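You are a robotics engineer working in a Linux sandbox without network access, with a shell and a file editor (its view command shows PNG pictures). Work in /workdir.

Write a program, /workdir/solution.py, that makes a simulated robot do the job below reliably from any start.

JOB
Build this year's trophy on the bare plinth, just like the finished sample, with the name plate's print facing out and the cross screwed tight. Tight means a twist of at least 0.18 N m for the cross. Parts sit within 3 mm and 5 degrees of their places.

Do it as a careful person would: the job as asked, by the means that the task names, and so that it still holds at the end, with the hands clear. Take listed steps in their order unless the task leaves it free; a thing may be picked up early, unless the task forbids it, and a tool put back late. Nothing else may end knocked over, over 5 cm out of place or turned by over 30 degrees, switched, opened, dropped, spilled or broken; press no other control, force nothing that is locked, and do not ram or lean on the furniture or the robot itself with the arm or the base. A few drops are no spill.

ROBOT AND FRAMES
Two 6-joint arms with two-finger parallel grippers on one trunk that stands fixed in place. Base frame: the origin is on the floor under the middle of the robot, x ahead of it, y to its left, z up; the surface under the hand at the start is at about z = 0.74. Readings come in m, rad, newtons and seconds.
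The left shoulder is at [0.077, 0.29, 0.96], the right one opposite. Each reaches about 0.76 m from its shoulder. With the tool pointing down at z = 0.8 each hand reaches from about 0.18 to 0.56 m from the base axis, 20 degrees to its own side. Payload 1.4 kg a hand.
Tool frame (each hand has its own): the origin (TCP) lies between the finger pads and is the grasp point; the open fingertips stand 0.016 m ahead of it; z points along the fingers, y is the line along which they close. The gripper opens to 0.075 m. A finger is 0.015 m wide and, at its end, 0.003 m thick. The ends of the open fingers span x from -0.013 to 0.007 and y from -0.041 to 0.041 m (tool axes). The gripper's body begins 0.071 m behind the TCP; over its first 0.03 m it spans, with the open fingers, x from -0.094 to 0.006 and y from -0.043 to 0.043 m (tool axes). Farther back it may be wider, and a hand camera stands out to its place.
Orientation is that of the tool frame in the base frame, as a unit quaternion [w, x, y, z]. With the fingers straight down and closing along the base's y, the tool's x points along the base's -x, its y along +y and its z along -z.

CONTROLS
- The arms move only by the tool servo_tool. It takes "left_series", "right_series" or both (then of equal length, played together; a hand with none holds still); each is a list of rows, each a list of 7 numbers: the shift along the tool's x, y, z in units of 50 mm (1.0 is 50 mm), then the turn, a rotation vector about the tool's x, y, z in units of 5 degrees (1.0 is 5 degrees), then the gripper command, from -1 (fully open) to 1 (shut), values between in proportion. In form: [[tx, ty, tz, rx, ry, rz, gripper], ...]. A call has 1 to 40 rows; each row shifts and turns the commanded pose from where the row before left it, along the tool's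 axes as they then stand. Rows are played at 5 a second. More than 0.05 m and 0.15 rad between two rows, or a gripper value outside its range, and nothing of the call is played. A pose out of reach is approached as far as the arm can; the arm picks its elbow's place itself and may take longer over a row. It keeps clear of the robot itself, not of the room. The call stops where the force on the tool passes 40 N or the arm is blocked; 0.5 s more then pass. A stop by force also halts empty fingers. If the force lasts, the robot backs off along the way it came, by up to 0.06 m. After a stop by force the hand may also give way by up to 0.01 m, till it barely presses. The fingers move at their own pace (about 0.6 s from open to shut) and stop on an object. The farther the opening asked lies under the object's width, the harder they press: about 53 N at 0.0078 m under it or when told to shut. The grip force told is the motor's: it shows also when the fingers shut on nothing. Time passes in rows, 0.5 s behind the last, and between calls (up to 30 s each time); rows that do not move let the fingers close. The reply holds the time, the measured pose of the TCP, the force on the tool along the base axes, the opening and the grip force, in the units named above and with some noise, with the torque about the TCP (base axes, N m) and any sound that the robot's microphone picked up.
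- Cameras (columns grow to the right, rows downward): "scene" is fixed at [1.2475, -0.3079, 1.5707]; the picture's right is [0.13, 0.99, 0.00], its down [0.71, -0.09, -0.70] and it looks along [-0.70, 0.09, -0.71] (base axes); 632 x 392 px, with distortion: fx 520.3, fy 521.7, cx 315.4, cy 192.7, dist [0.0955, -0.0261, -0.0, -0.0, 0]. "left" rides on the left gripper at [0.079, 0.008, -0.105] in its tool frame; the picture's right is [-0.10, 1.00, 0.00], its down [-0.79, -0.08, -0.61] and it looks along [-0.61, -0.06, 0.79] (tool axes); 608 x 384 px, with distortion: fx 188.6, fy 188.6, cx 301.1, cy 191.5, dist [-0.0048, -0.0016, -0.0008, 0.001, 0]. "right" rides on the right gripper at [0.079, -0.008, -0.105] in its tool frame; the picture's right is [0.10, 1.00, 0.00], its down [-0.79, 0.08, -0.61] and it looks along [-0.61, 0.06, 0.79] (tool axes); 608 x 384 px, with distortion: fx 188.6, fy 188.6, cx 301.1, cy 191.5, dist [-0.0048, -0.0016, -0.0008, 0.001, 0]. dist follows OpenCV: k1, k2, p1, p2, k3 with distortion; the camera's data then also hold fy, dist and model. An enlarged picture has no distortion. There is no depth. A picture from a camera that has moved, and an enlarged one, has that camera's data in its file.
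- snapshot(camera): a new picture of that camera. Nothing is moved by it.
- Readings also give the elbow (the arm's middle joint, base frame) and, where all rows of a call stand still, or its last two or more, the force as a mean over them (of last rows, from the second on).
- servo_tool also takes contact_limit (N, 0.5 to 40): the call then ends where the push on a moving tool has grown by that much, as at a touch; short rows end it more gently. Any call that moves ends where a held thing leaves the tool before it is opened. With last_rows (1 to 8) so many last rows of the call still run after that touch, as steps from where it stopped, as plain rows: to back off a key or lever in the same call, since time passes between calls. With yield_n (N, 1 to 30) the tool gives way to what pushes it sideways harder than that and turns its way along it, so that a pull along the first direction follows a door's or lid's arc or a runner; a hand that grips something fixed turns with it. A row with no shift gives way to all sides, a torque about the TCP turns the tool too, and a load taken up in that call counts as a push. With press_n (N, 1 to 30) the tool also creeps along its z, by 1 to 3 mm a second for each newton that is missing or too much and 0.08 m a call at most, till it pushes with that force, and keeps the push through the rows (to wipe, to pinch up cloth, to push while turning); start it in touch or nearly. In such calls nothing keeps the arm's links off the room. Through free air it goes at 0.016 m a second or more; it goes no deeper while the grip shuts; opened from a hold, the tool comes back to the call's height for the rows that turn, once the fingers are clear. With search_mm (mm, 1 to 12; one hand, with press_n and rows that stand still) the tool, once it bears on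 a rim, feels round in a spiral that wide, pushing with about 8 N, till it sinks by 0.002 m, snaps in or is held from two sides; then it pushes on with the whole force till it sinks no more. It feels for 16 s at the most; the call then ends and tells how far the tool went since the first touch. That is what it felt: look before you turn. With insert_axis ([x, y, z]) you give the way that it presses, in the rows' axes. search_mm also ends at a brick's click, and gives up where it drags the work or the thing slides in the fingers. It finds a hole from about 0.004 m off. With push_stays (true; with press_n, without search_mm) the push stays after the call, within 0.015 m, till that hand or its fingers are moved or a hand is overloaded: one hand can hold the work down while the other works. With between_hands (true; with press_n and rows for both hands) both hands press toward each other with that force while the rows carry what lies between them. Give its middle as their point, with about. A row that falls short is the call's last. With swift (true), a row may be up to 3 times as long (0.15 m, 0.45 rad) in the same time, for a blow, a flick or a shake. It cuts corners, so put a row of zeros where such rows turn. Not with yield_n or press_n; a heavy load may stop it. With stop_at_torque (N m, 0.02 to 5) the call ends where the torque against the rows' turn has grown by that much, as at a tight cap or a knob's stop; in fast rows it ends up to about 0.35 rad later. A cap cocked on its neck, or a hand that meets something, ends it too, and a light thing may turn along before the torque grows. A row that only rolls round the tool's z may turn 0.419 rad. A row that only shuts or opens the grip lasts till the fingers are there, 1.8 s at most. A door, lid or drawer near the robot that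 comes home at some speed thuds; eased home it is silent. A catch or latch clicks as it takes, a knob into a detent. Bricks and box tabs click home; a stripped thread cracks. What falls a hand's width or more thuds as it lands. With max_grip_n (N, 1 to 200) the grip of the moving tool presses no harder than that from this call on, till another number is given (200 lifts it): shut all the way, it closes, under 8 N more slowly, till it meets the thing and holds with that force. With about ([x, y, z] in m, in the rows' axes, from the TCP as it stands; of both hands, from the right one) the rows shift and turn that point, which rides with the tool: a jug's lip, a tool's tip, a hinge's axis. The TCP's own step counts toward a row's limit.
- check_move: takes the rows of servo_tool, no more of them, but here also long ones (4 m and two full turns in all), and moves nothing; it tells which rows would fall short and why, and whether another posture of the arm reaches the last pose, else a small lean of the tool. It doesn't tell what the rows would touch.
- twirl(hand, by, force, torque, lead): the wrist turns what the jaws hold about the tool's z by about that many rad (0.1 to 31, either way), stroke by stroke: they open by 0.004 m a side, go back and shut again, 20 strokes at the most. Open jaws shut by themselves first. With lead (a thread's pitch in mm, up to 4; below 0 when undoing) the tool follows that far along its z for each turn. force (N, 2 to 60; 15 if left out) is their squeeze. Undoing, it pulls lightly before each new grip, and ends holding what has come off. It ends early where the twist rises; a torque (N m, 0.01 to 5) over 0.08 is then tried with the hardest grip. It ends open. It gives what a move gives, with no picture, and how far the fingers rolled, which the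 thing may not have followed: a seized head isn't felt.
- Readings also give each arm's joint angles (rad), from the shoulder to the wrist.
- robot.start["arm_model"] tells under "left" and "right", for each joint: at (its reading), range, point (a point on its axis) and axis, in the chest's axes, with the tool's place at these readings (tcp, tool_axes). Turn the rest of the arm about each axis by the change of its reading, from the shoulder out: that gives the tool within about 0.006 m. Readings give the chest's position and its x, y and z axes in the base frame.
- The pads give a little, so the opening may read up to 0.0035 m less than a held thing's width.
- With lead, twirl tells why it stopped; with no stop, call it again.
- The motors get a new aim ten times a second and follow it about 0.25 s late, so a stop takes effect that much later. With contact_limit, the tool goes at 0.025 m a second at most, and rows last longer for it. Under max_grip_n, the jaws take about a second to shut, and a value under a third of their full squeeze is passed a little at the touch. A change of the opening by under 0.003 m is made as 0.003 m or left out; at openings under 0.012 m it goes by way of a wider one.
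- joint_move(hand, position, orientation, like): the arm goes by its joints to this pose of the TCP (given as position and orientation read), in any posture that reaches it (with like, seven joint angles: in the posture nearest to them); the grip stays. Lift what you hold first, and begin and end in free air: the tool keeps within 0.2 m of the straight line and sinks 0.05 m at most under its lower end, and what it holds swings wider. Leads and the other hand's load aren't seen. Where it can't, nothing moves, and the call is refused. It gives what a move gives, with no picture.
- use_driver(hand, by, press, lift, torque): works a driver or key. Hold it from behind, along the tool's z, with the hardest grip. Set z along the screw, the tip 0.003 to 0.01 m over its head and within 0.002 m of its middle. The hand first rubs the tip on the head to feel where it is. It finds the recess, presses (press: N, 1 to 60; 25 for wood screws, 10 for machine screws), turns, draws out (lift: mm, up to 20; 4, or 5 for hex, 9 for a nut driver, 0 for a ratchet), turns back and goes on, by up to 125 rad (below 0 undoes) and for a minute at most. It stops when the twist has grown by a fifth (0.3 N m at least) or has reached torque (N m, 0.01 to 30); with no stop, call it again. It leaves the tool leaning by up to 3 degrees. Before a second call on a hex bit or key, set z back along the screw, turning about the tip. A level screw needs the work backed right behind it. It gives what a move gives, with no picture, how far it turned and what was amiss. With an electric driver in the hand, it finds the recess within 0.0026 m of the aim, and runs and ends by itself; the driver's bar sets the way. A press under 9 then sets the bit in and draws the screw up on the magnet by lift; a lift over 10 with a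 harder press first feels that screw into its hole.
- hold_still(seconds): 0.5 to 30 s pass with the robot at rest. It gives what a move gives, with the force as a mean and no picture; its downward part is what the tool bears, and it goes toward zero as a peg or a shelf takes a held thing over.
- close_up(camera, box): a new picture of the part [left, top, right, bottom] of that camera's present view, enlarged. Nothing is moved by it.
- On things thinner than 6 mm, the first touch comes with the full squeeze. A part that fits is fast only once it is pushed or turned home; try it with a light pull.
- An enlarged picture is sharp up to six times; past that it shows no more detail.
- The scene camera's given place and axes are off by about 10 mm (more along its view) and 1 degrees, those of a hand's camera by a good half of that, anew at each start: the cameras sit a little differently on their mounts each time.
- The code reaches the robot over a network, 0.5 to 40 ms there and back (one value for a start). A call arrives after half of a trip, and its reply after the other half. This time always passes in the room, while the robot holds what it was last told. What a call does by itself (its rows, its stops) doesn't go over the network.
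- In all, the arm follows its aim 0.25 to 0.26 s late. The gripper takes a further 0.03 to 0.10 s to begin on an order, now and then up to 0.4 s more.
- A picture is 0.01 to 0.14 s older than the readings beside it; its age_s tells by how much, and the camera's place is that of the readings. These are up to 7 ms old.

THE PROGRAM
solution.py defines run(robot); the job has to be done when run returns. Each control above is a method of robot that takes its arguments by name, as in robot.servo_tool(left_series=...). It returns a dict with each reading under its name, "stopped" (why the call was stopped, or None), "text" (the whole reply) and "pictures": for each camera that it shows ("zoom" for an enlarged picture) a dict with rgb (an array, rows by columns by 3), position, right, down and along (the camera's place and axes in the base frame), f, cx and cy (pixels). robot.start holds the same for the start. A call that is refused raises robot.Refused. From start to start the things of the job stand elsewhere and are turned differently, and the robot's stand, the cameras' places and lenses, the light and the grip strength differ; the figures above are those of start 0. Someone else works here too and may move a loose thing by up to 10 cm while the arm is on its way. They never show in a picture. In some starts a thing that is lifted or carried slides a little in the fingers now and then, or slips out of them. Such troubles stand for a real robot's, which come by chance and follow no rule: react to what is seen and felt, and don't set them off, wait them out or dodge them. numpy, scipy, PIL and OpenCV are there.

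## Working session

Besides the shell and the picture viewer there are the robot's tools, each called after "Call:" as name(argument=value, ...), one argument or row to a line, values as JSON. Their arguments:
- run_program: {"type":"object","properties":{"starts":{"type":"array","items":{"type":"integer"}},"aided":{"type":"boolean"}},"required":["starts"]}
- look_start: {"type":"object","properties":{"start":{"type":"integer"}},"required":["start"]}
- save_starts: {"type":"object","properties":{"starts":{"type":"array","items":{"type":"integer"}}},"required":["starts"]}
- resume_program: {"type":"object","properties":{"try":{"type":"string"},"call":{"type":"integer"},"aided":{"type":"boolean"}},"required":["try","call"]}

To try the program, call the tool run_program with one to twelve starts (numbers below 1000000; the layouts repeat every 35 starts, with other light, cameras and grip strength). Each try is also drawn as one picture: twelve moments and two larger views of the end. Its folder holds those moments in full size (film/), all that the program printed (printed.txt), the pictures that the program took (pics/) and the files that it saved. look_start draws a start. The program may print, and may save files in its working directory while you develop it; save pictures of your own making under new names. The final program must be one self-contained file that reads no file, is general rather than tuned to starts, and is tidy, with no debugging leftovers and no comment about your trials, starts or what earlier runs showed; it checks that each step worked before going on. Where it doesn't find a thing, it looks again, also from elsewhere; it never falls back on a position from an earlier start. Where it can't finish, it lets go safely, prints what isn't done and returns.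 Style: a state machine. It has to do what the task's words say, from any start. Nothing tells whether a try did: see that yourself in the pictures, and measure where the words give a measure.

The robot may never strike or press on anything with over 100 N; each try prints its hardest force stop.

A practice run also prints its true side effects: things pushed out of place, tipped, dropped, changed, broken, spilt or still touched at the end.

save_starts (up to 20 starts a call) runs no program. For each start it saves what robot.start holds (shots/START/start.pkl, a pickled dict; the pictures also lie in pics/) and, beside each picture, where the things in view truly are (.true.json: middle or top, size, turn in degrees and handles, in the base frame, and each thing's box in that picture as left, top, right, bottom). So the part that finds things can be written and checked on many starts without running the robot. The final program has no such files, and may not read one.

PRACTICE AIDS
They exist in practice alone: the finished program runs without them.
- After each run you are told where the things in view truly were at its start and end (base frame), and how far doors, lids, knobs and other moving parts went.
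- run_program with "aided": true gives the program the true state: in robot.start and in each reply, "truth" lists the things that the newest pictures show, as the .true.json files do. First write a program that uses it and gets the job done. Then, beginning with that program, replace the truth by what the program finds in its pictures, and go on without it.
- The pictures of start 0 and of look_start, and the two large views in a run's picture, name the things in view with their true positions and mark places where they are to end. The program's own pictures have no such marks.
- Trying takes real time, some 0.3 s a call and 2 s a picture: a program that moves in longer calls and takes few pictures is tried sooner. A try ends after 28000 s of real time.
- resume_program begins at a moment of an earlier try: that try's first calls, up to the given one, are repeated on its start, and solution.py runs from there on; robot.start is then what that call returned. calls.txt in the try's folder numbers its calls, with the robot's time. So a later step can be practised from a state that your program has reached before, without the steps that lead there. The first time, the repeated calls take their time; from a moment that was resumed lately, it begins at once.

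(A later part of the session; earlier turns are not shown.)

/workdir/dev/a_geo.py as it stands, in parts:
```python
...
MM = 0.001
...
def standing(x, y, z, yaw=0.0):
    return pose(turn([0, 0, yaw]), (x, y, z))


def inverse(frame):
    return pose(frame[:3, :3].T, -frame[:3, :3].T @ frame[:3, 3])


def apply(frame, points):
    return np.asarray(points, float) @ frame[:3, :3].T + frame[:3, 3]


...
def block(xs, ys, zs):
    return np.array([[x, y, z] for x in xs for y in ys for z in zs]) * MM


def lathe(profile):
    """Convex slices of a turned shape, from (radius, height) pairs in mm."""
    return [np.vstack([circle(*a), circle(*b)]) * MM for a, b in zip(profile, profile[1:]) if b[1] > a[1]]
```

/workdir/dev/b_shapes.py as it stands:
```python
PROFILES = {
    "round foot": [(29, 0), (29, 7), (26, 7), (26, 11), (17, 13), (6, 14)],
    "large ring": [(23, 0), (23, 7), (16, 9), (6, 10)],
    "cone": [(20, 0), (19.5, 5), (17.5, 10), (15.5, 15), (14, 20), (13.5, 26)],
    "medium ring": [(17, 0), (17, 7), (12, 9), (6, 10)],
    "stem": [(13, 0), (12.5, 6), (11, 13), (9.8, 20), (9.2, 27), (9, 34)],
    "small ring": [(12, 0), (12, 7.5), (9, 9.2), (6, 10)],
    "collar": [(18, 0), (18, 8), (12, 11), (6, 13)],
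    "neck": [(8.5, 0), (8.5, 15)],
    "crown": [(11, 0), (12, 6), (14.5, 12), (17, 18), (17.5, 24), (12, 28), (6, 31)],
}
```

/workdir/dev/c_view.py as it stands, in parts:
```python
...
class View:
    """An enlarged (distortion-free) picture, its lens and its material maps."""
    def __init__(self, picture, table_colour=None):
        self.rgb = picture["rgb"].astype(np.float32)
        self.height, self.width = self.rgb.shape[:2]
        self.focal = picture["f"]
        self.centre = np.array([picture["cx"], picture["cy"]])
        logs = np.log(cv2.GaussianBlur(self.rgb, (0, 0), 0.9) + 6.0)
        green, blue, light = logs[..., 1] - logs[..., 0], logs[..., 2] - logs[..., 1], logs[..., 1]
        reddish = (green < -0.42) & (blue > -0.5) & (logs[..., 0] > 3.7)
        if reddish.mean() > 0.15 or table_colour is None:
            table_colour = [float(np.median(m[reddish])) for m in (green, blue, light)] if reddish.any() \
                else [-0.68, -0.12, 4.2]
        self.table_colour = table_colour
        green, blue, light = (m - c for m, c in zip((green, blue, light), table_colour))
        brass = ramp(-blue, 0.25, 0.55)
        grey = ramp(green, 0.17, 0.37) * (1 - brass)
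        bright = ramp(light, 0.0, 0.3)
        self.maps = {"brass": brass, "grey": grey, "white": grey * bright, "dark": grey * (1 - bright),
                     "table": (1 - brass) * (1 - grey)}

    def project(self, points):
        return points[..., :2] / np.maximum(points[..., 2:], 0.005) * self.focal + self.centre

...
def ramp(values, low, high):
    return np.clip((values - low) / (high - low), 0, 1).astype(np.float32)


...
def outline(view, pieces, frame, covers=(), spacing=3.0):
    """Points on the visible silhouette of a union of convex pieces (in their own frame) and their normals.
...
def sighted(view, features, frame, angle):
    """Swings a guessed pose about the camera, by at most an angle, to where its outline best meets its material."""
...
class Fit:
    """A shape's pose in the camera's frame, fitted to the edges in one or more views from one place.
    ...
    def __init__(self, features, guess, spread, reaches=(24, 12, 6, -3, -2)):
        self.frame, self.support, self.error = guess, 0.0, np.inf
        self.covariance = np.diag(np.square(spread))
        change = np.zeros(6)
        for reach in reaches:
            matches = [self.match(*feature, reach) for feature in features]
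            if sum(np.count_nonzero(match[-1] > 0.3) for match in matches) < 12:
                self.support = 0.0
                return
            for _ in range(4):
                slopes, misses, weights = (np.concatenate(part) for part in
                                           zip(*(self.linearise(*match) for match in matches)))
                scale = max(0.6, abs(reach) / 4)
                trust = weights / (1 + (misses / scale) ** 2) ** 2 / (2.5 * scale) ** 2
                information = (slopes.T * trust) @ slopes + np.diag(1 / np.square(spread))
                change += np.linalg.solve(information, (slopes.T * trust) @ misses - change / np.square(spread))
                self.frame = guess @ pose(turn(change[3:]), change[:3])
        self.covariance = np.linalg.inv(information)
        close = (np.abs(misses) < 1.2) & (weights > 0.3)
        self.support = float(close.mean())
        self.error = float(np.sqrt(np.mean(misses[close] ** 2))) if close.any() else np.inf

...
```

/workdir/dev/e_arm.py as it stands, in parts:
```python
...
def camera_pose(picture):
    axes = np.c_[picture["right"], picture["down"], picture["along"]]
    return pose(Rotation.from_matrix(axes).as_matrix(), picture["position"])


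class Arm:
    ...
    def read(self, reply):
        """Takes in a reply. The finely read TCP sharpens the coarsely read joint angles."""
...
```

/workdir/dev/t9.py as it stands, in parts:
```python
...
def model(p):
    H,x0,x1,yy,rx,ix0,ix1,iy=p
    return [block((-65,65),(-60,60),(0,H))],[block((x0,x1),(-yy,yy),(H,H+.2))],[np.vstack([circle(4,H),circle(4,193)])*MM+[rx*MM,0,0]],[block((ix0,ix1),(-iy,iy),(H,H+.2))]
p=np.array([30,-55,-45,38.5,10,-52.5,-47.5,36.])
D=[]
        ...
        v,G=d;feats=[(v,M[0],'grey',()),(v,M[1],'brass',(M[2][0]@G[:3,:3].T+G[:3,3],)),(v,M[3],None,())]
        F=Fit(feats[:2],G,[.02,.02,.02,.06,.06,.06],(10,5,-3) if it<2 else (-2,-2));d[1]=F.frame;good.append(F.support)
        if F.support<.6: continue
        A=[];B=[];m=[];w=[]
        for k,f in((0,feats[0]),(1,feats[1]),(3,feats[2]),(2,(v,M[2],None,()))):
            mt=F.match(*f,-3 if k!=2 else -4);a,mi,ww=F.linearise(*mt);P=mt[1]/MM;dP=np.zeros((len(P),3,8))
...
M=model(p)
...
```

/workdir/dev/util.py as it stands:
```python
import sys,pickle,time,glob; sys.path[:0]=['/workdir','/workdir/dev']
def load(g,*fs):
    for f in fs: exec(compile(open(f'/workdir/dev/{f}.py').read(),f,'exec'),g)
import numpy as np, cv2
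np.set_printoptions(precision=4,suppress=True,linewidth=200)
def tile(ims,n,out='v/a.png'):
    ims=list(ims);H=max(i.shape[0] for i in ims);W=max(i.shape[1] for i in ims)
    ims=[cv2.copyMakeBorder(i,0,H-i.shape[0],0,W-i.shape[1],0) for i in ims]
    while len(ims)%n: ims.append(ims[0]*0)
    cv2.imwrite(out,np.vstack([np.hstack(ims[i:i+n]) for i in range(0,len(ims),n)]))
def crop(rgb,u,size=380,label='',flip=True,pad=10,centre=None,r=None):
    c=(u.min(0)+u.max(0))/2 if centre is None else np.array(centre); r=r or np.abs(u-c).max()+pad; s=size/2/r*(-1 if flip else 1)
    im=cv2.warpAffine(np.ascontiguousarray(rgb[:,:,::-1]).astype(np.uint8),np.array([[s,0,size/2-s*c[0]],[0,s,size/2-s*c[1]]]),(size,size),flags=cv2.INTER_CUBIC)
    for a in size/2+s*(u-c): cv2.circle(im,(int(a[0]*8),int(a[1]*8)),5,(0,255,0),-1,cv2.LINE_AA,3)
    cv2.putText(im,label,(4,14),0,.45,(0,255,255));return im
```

View /workdir/v/a.png

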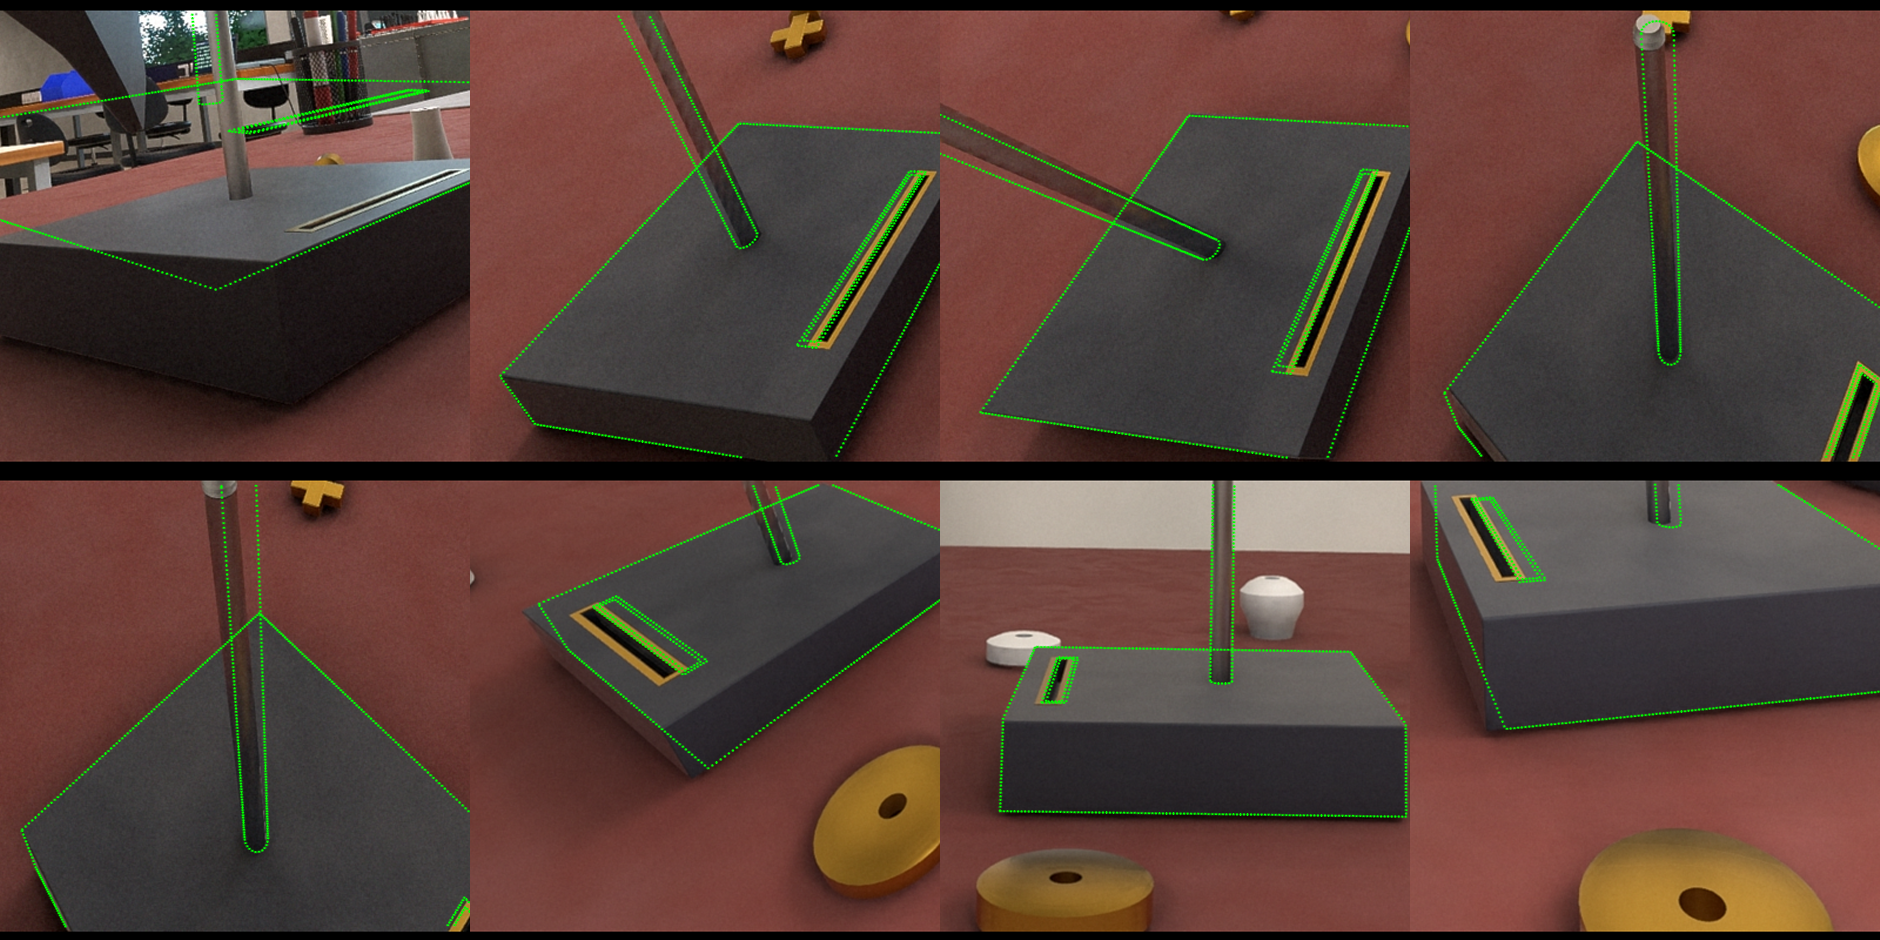

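```bash
cd /workdir; python3 - <<'E'
s=open('dev/c_view.py').read()
s=s.replace('''"dark": grey * (1 - bright),
''','''
                     "dark": np.maximum(grey * (1 - bright), ramp(-light, 0.45, 0.8)),
''').replace('grey * bright, \n','grey * bright,\n')
open('dev/c_view.py','w').write(s)
s=open('dev/t9.py').read()
s=s.replace("p=np.array([30,-55,-45,38.5,10,-52.5,-47.5,36.])","p=np.array([28,-57.5,-48.5,38,8,-55.5,-50.5,36.])").replace("'grey'","'dark'")
s=s.replace("[block((ix0,ix1),(-iy,iy),(H,H+.2))]","[block((ix0,ix1),(-iy,iy),(H,H+.2))],[block((-65,65),(-60,60),(H-.01,H))]")
s=s.replace("Fit(feats[:2],G,[.02,.02,.02,.06,.06,.06],(10,5,-3) if it<2 else (-2,-2))","Fit(feats[:2]+[(v,M[4],None,())],G,[.02,.02,.02,.06,.06,.06],(20,10,5,-3) if it<2 else (-3,-2))").replace("(3,feats[2]),","(3,feats[2]),(0,(v,M[4],None,())),").replace('range(4):\n    M','range(7):\n    M')
s+='''
ims=[]
for v,G in D[7:8]+D[13:14]+D[65:66]+D[80:81]:
    X,Y=np.meshgrid(np.arange(-70,70,.3),np.arange(-65,65,.3));u=v.project(apply(G,np.stack([X,Y,X*0+p[0]],-1)*MM)).astype(np.float32)
    ims.append(cv2.remap(v.rgb[:,:,::-1],u[...,0],u[...,1],1).astype(np.uint8))
a=cv2.imread('v/a.png');tile([a,np.hstack(ims)],1)
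print(np.round(good,2))
'''
open('dev/t9.py','w').write(s)
E
python3 dev/t9.py 2>&1 | tail; 
```

```text
[ 28.1759 -56.9762 -48.1599  38.0356   7.9905 -54.5214 -50.2485  36.0002] 0.666035801322967 0.6164824088275243
[ 28.2624 -56.7764 -47.7564  38.0821   7.9943 -54.2193 -50.1162  35.9228] 0.7276057390580492 0.5173907323607693
[ 28.2842 -56.7504 -47.5817  38.1453   8.0146 -54.175  -50.0839  35.9208] 0.7663658369357391 0.3217814288943012
[ 28.3127 -56.7364 -47.5341  38.1857   8.0373 -54.1562 -50.0658  35.9199] 0.7681429053181013 0.31471354200901686
[ 28.345  -56.7318 -47.5228  38.2041   8.0456 -54.1498 -50.0595  35.918 ] 0.7688692777773247 0.3130896708058388
[ 28.3831 -56.7298 -47.5195  38.2113   8.0522 -54.1478 -50.0573  35.9165] 0.7696276661217739 0.3128799320929332
[ 28.426  -56.7288 -47.5181  38.2159   8.0539 -54.147  -50.0554  35.9186] 0.7706420556008615 0.31394785881321835
[0.9  0.38 0.95 0.92 0.91 0.9  0.31 0.96 0.56 0.97 0.95 0.62 0.93 0.96 0.65 0.97 0.93 0.92 0.46 0.96 0.45 0.9  0.97 0.96 0.78 0.87 0.8  0.69 0.83 0.62 0.89 0.93 0.9  0.88 0.41 0.95 0.55 0.8  0.2
 0.82 0.65 0.93 0.87 0.1  0.54 0.32 0.46 0.44 0.59 0.57 0.41 0.43 0.31 0.95 0.91 0.37 0.98 0.97 0.69 0.65 0.88 0.58 0.93 0.33 0.5  0.95 0.96 0.92 0.18 0.94 0.96 0.96 0.97 0.96 0.81 0.96 0.96 0.97
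 0.83 0.94 0.93 0.92 0.73 0.78 0.85 0.91 0.88 0.9  0.87 0.85 0.87 0.79 0.85 0.81 0.59 0.72 0.97 0.98 0.97 0.97]
```

View /workdir/v/a.png

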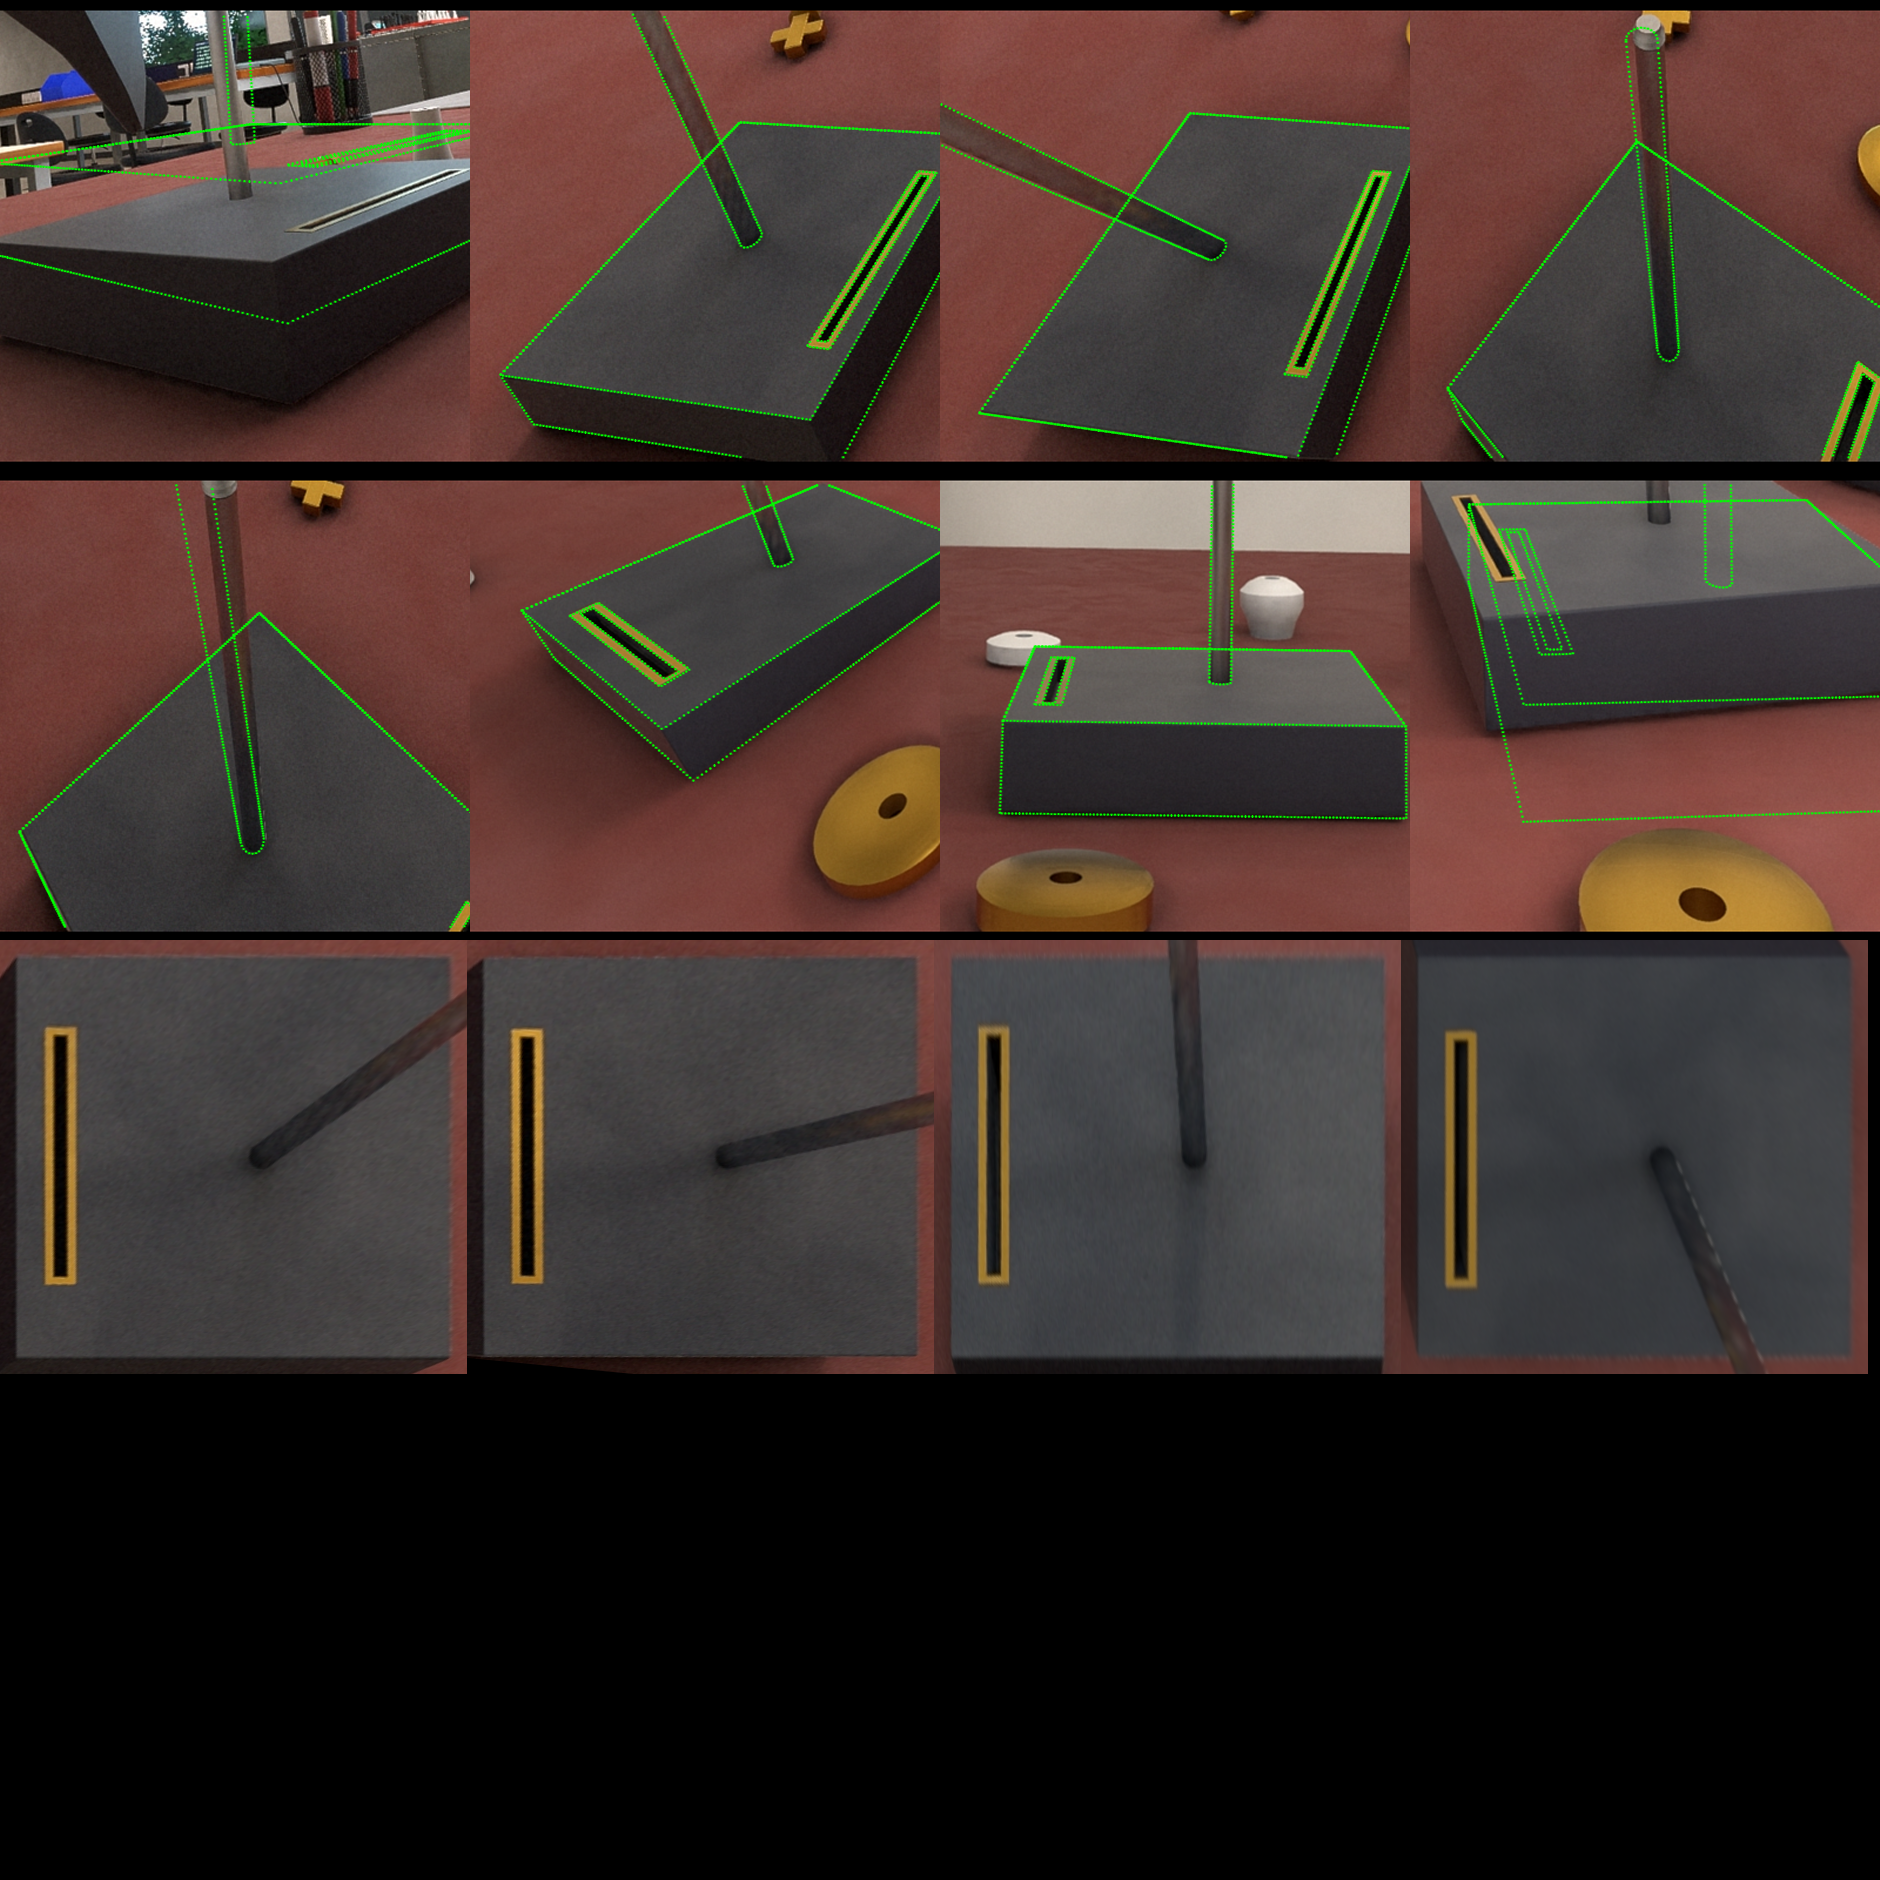

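```bash
cd /workdir; cat >> dev/b_shapes.py <<'E'

# The plinth's frame: origin on its top face at the rod, x away from the slot.
PLINTH_HEIGHT, ROD_LENGTH, ROD_RADIUS, SLOT_X = 30 * MM, 169 * MM, 4 * MM, -60 * MM
PLINTH_BLOCK = [block((-73, 57), (-60, 60), (-29, 0))]
PLINTH_FACE = [block((-73, 57), (-60, 60), (-0.01, 0))]
SLOT_RIM = [block((-64.6, -55.4), (-38.3, 38.3), (0, 0.2))]
SLOT = [block((-62.1, -57.9), (-36, 36), (0.1, 0.2))]
ROD = lathe([(4, 0), (4, 163)])
ROD_TIP = lathe([(3.9, 163), (3.9, 166.5), (3.2, 169)])
E
cat > dev/t10.py <<'E'
from util import *
load(globals(),'a_geo','b_shapes','c_view','d_body','e_arm')
res=[];ims=[]
for r in sorted(glob.glob('runs/008*')):
    out,T,st=pickle.load(open(r+'/shots.pkl','rb'))
    c=T['bare plinth']['centre'];W=standing(c[0]+.008,c[1],.77)
    for i,o in enumerate(out):
        if o['n']!='plinth': continue
        v=View(o['pic']);G=inverse(camera_pose(o['pic']))@W
        G=sighted(v,[(PLINTH_BLOCK,'dark'),(SLOT_RIM,'brass')],G,.12)
        sp=[.02,.02,.02,.06,.06,.06]
        F=Fit([(v,PLINTH_BLOCK,'dark',()),(v,SLOT_RIM,'brass',())],G,sp,(30,15,8))
        rod=[apply(F.frame,ROD[0])]
        fine=[(v,PLINTH_FACE,None,rod),(v,SLOT_RIM,'brass',rod),(v,SLOT,None,rod)]
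        F=Fit(fine[:2],F.frame,sp,(10,5,-3))
        fine+=[(v,ROD+ROD_TIP,None,())]
        F=Fit(fine,F.frame,sp,(-4,-3,-2))
        if i+1<len(out) and out[i+1]['n']=='tip':
            t=View(out[i+1]['pic']);F0=F
            F=Fit(fine+[(t,ROD+ROD_TIP,None,())],F.frame,sp,(-6,-3,-2))
            u=t.project(apply(F.frame,outline(t,ROD+ROD_TIP,F.frame)[0]))
            ims.append(crop(t.rgb,u,230,'%.2f'%F.support,centre=t.project(apply(F.frame,[0,0,.163])),r=60))
            print('tip shift',(inverse(F0.frame)@F.frame@[0,0,.169,1])[:3]/MM-[0,0,169],np.sqrt(np.diag(F.covariance))/MM)
        res.append(dict(run=r,side=o['side'],q=o['q'],aim=o['aim'],G=F.frame,cov=F.covariance,sup=F.support,W=W,mount=o['mount'],model=st['arm_model'],chest=st['chest position']))
print(np.round([x['sup'] for x in res],2))
pickle.dump(res,open('v/cal.pkl','wb'));tile(ims,8)
E
python3 dev/t10.py
```

```text
tip shift [ 1.0014 -0.3347  0.0046] [0.1882 0.0644 0.2561 0.6761 1.8763 1.7961]
tip shift [ 0.1931 -0.0343 -0.2421] [0.251  0.1693 0.4404 1.0349 2.9171 2.5392]
tip shift [-0.1787  0.1227 -0.1043] [0.0784 0.0619 0.1693 0.5784 1.0098 1.2132]
tip shift [ 0.6959 -0.3281  0.2076] [0.0561 0.0674 0.1532 0.6958 0.9047 1.233 ]
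tip shift [-0.0501  0.9863  0.0218] [0.0478 0.2964 0.2251 3.2419 1.9614 1.8344]
tip shift [0.2173 0.2699 0.0929] [0.0568 0.2987 0.2528 3.621  2.1323 1.8483]
tip shift [ 0.1148 -0.151   0.0377] [0.0423 0.2575 0.3114 5.8884 3.4987 1.6869]
tip shift [-0.0903 -0.1475 -0.0558] [0.0504 0.2383 0.1525 1.9751 1.3221 1.7567]
tip shift [ 2.2872 -1.0369  0.0614] [0.2219 0.1089 0.326  1.0108 2.1413 2.0737]
tip shift [ 0.4317 -0.2546  0.0787] [0.0535 0.1178 0.1584 0.6214 0.5894 1.5129]
tip shift [ 1.0459 -0.4489  0.3048] [0.0538 0.062  0.1448 0.7693 1.1297 1.2138]
tip shift [ 0.7049 -0.6413  0.0824] [0.0433 0.0807 0.1809 0.7895 0.7765 1.1645]
tip shift [0.3719 0.525  0.1432] [0.0372 0.0811 0.1451 0.7323 0.6009 1.0001]
tip shift [-0.0042  0.8404  0.2202] [0.0308 0.0902 0.1396 0.9508 0.5408 1.1153]
tip shift [0.0294 0.2632 0.0495] [0.0771 0.0581 0.1659 0.4935 0.8641 1.1561]
tip shift [0.3347 0.6871 0.2468] [0.0618 0.0819 0.1756 1.6182 1.7797 1.2355]
tip shift [0.4335 0.0734 0.0055] [0.0448 0.099  0.1683 0.9175 0.7005 1.1329]
tip shift [ 0.4179 -0.3314  0.0694] [0.0436 0.1294 0.1487 0.7835 0.5704 1.4138]
tip shift [ 0.8391 -0.5291  0.2928] [0.049  0.0834 0.1626 0.9195 0.8718 1.2587]
tip shift [ 0.7941 -0.557   0.2522] [0.0591 0.0828 0.1452 0.7542 0.8221 1.0386]
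tip shift [0.3956 0.574  0.2363] [0.0466 0.0739 0.16   0.7549 0.7887 1.2316]
tip shift [ 0.5152 -0.1856  0.12  ] [0.0586 0.0677 0.1839 1.1765 1.7009 1.2713]
tip shift [0.448  0.6985 0.2921] [0.0459 0.0723 0.1433 0.7709 0.7904 1.1908]
tip shift [0.4961 0.7549 0.3247] [0.0504 0.0817 0.165  0.8194 0.8211 1.2844]
[0.98 0.4  0.96 0.93 0.98 0.97 0.32 0.94 0.96 0.55 0.93 0.55 0.94 0.86 0.44 0.93 0.92 0.97 0.89 0.93 0.21 0.87 0.87 0.72 0.84 0.65 0.99 0.54 0.96 0.96 0.93 0.59 0.94 0.94 0.36 0.6  0.97 0.97 0.56
 0.85 0.9  0.92 0.92 0.25 0.42 0.46 0.4  0.38 0.42 0.46 0.4  0.43 0.47 0.3  0.94 0.96 0.96 0.94 0.97 0.99 0.92 0.98 0.98 0.76 0.95 0.99 0.96 0.95 0.47 0.99 0.86 0.85 0.83 0.88 0.87 0.95 0.88 0.97
 0.92 0.98 0.9  0.93 0.51 0.92 0.55 0.93 0.94 0.95 0.94 0.95 0.93 0.89 0.96 0.89 0.93 0.85 0.87 0.9  0.85 0.89 0.75 0.93 0.83 0.9  0.47 0.96 0.4  0.81 0.95 0.45 0.67 0.97 0.44 0.37 0.97 0.58 0.6
 0.95 0.94 0.95 0.35 0.28 0.84 0.74 0.8  0.83 0.88 0.86 0.79 0.81 0.71 0.79 0.81 0.74 0.95 0.94 0.95 0.93 0.92 0.94 0.96 0.99 0.91 0.95 0.97 0.94 0.96 0.94 0.84 0.9  0.79 0.87 0.85 0.89 0.85 0.88]
```

View /workdir/v/a.png

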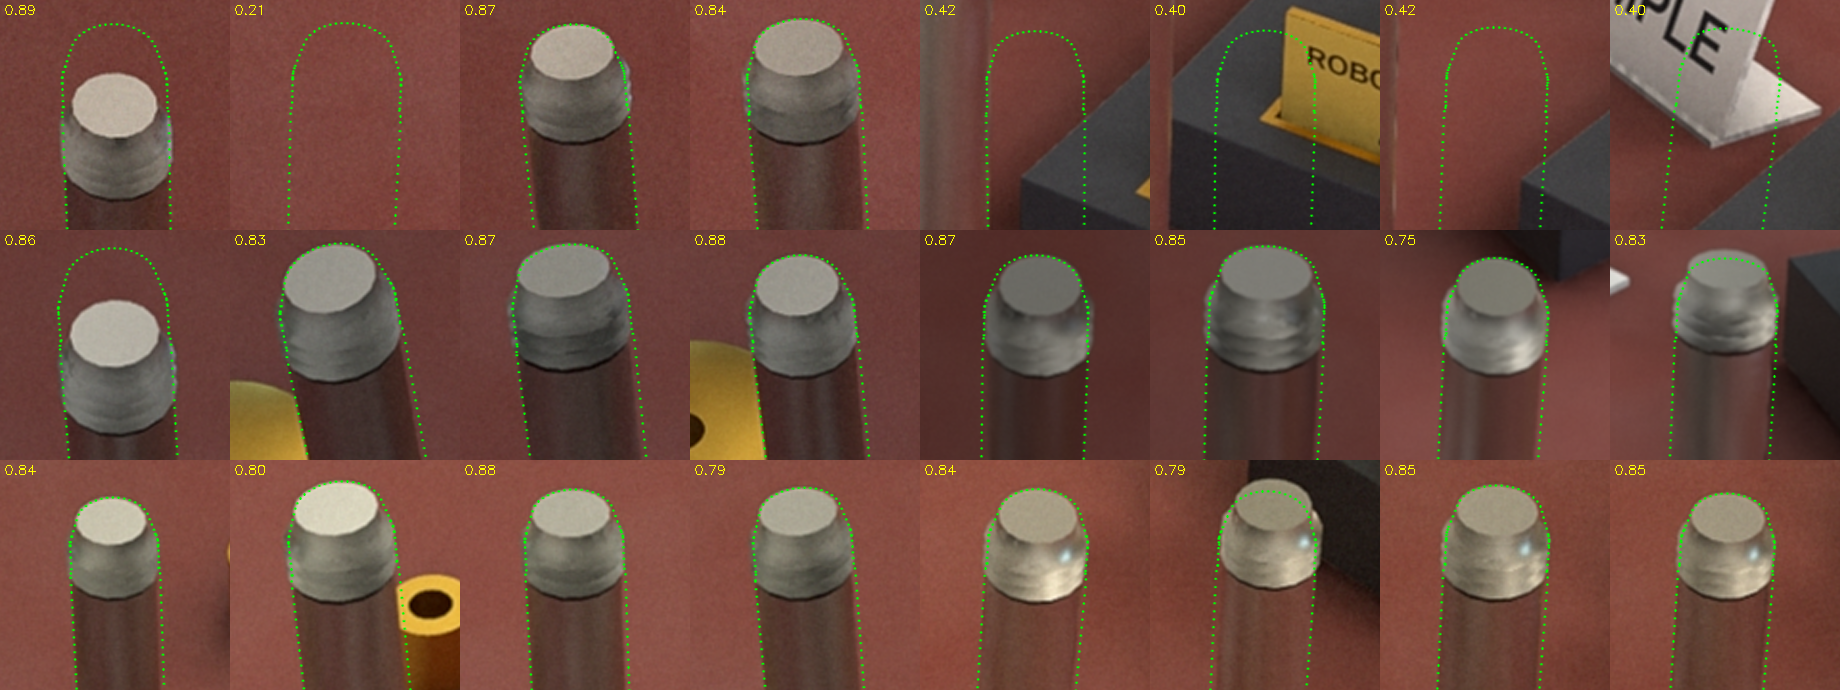

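```bash
cd /workdir && ls -la . dev v runs | head -150
```

```text
.:
total 84
drwxr-xr-x  8 agent agent  4096 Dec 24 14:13 .
drwxr-xr-x 22 root  root   4096 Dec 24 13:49 ..
drwxr-xr-x  2 agent agent  4096 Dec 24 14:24 dev
-rw-r--r--  1 agent agent   577 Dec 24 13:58 grid.py
-rw-r--r--  1 agent agent  1128 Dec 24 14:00 lay.py
-rw-r--r--  1 agent agent   533 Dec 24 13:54 mont.py
drwxr-xr-x  2 agent agent  4096 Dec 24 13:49 pics
drwxr-xr-x 10 agent agent  4096 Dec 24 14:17 runs
drwxr-xr-x 37 agent agent  4096 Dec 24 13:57 shots
-rw-r--r--  1 agent agent 29480 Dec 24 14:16 solution.py
drwxr-xr-x  3 agent agent  4096 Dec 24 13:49 start0
-rw-r--r--  1 agent agent   700 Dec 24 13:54 tab.py
drwxr-xr-x  2 agent agent  4096 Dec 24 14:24 v

dev:
total 112
drwxr-xr-x 2 agent agent  4096 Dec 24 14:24 .
drwxr-xr-x 8 agent agent  4096 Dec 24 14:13 ..
-rw-r--r-- 1 agent agent  2092 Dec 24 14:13 a_geo.py
-rw-r--r-- 1 agent agent  1599 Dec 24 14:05 arm0.py
-rw-r--r-- 1 agent agent  1069 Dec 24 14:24 b_shapes.py
-rw-r--r-- 1 agent agent 10263 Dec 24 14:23 c_view.py
-rw-r--r-- 1 agent agent  6894 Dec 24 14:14 d_body.py
-rw-r--r-- 1 agent agent  1268 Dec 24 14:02 e1.py
-rw-r--r-- 1 agent agent   823 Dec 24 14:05 e2.py
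-rw-r--r-- 1 agent agent  2149 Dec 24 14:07 e3.py
-rw-r--r-- 1 agent agent  3493 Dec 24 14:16 e4.py
-rw-r--r-- 1 agent agent  7752 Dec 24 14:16 e_arm.py
-rw-r--r-- 1 agent agent  1797 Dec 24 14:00 kin0.py
-rw-r--r-- 1 agent agent  1078 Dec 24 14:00 t1.py
-rw-r--r-- 1 agent agent  1559 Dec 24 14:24 t10.py
-rw-r--r-- 1 agent agent  1326 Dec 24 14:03 t2.py
-rw-r--r-- 1 agent agent   385 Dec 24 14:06 t3.py
-rw-r--r-- 1 agent agent   453 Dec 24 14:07 t4.py
-rw-r--r-- 1 agent agent  1643 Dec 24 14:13 t5.py
-rw-r--r-- 1 agent agent   957 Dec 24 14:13 t6.py
-rw-r--r-- 1 agent agent   823 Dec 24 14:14 t7.py
-rw-r--r-- 1 agent agent  1147 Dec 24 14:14 t8.py
-rw-r--r-- 1 agent agent  2649 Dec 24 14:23 t9.py
-rw-r--r-- 1 agent agent  1090 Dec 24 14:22 util.py

runs:
total 40
drwxr-xr-x 10 agent agent 4096 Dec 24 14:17 .
drwxr-xr-x  8 agent agent 4096 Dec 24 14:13 ..
drwxr-xr-x  3 agent agent 4096 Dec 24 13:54 002_start1
drwxr-xr-x  4 agent agent 4096 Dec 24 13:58 004_start0
drwxr-xr-x  4 agent agent 4096 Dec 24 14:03 005_start15
drwxr-xr-x  4 agent agent 4096 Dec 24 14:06 006_start0
drwxr-xr-x  4 agent agent 4096 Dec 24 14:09 007_start1
drwxr-xr-x  4 agent agent 4096 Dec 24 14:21 008_start12
drwxr-xr-x  4 agent agent 4096 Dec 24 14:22 008_start15
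drwxr-xr-x  4 agent agent 4096 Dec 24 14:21 008_start3

v:
total 8652
drwxr-xr-x 2 agent agent    4096 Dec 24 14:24 .
drwxr-xr-x 8 agent agent    4096 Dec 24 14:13 ..
-rw-r--r-- 1 agent agent 1443879 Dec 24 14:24 a.png
-rw-r--r-- 1 agent agent  116650 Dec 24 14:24 cal.pkl
-rw-r--r-- 1 agent agent 2979205 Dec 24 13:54 m1.png
-rw-r--r-- 1 agent agent 2169702 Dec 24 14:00 m2.png
-rw-r--r-- 1 agent agent 2131707 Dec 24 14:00 m3.png
```

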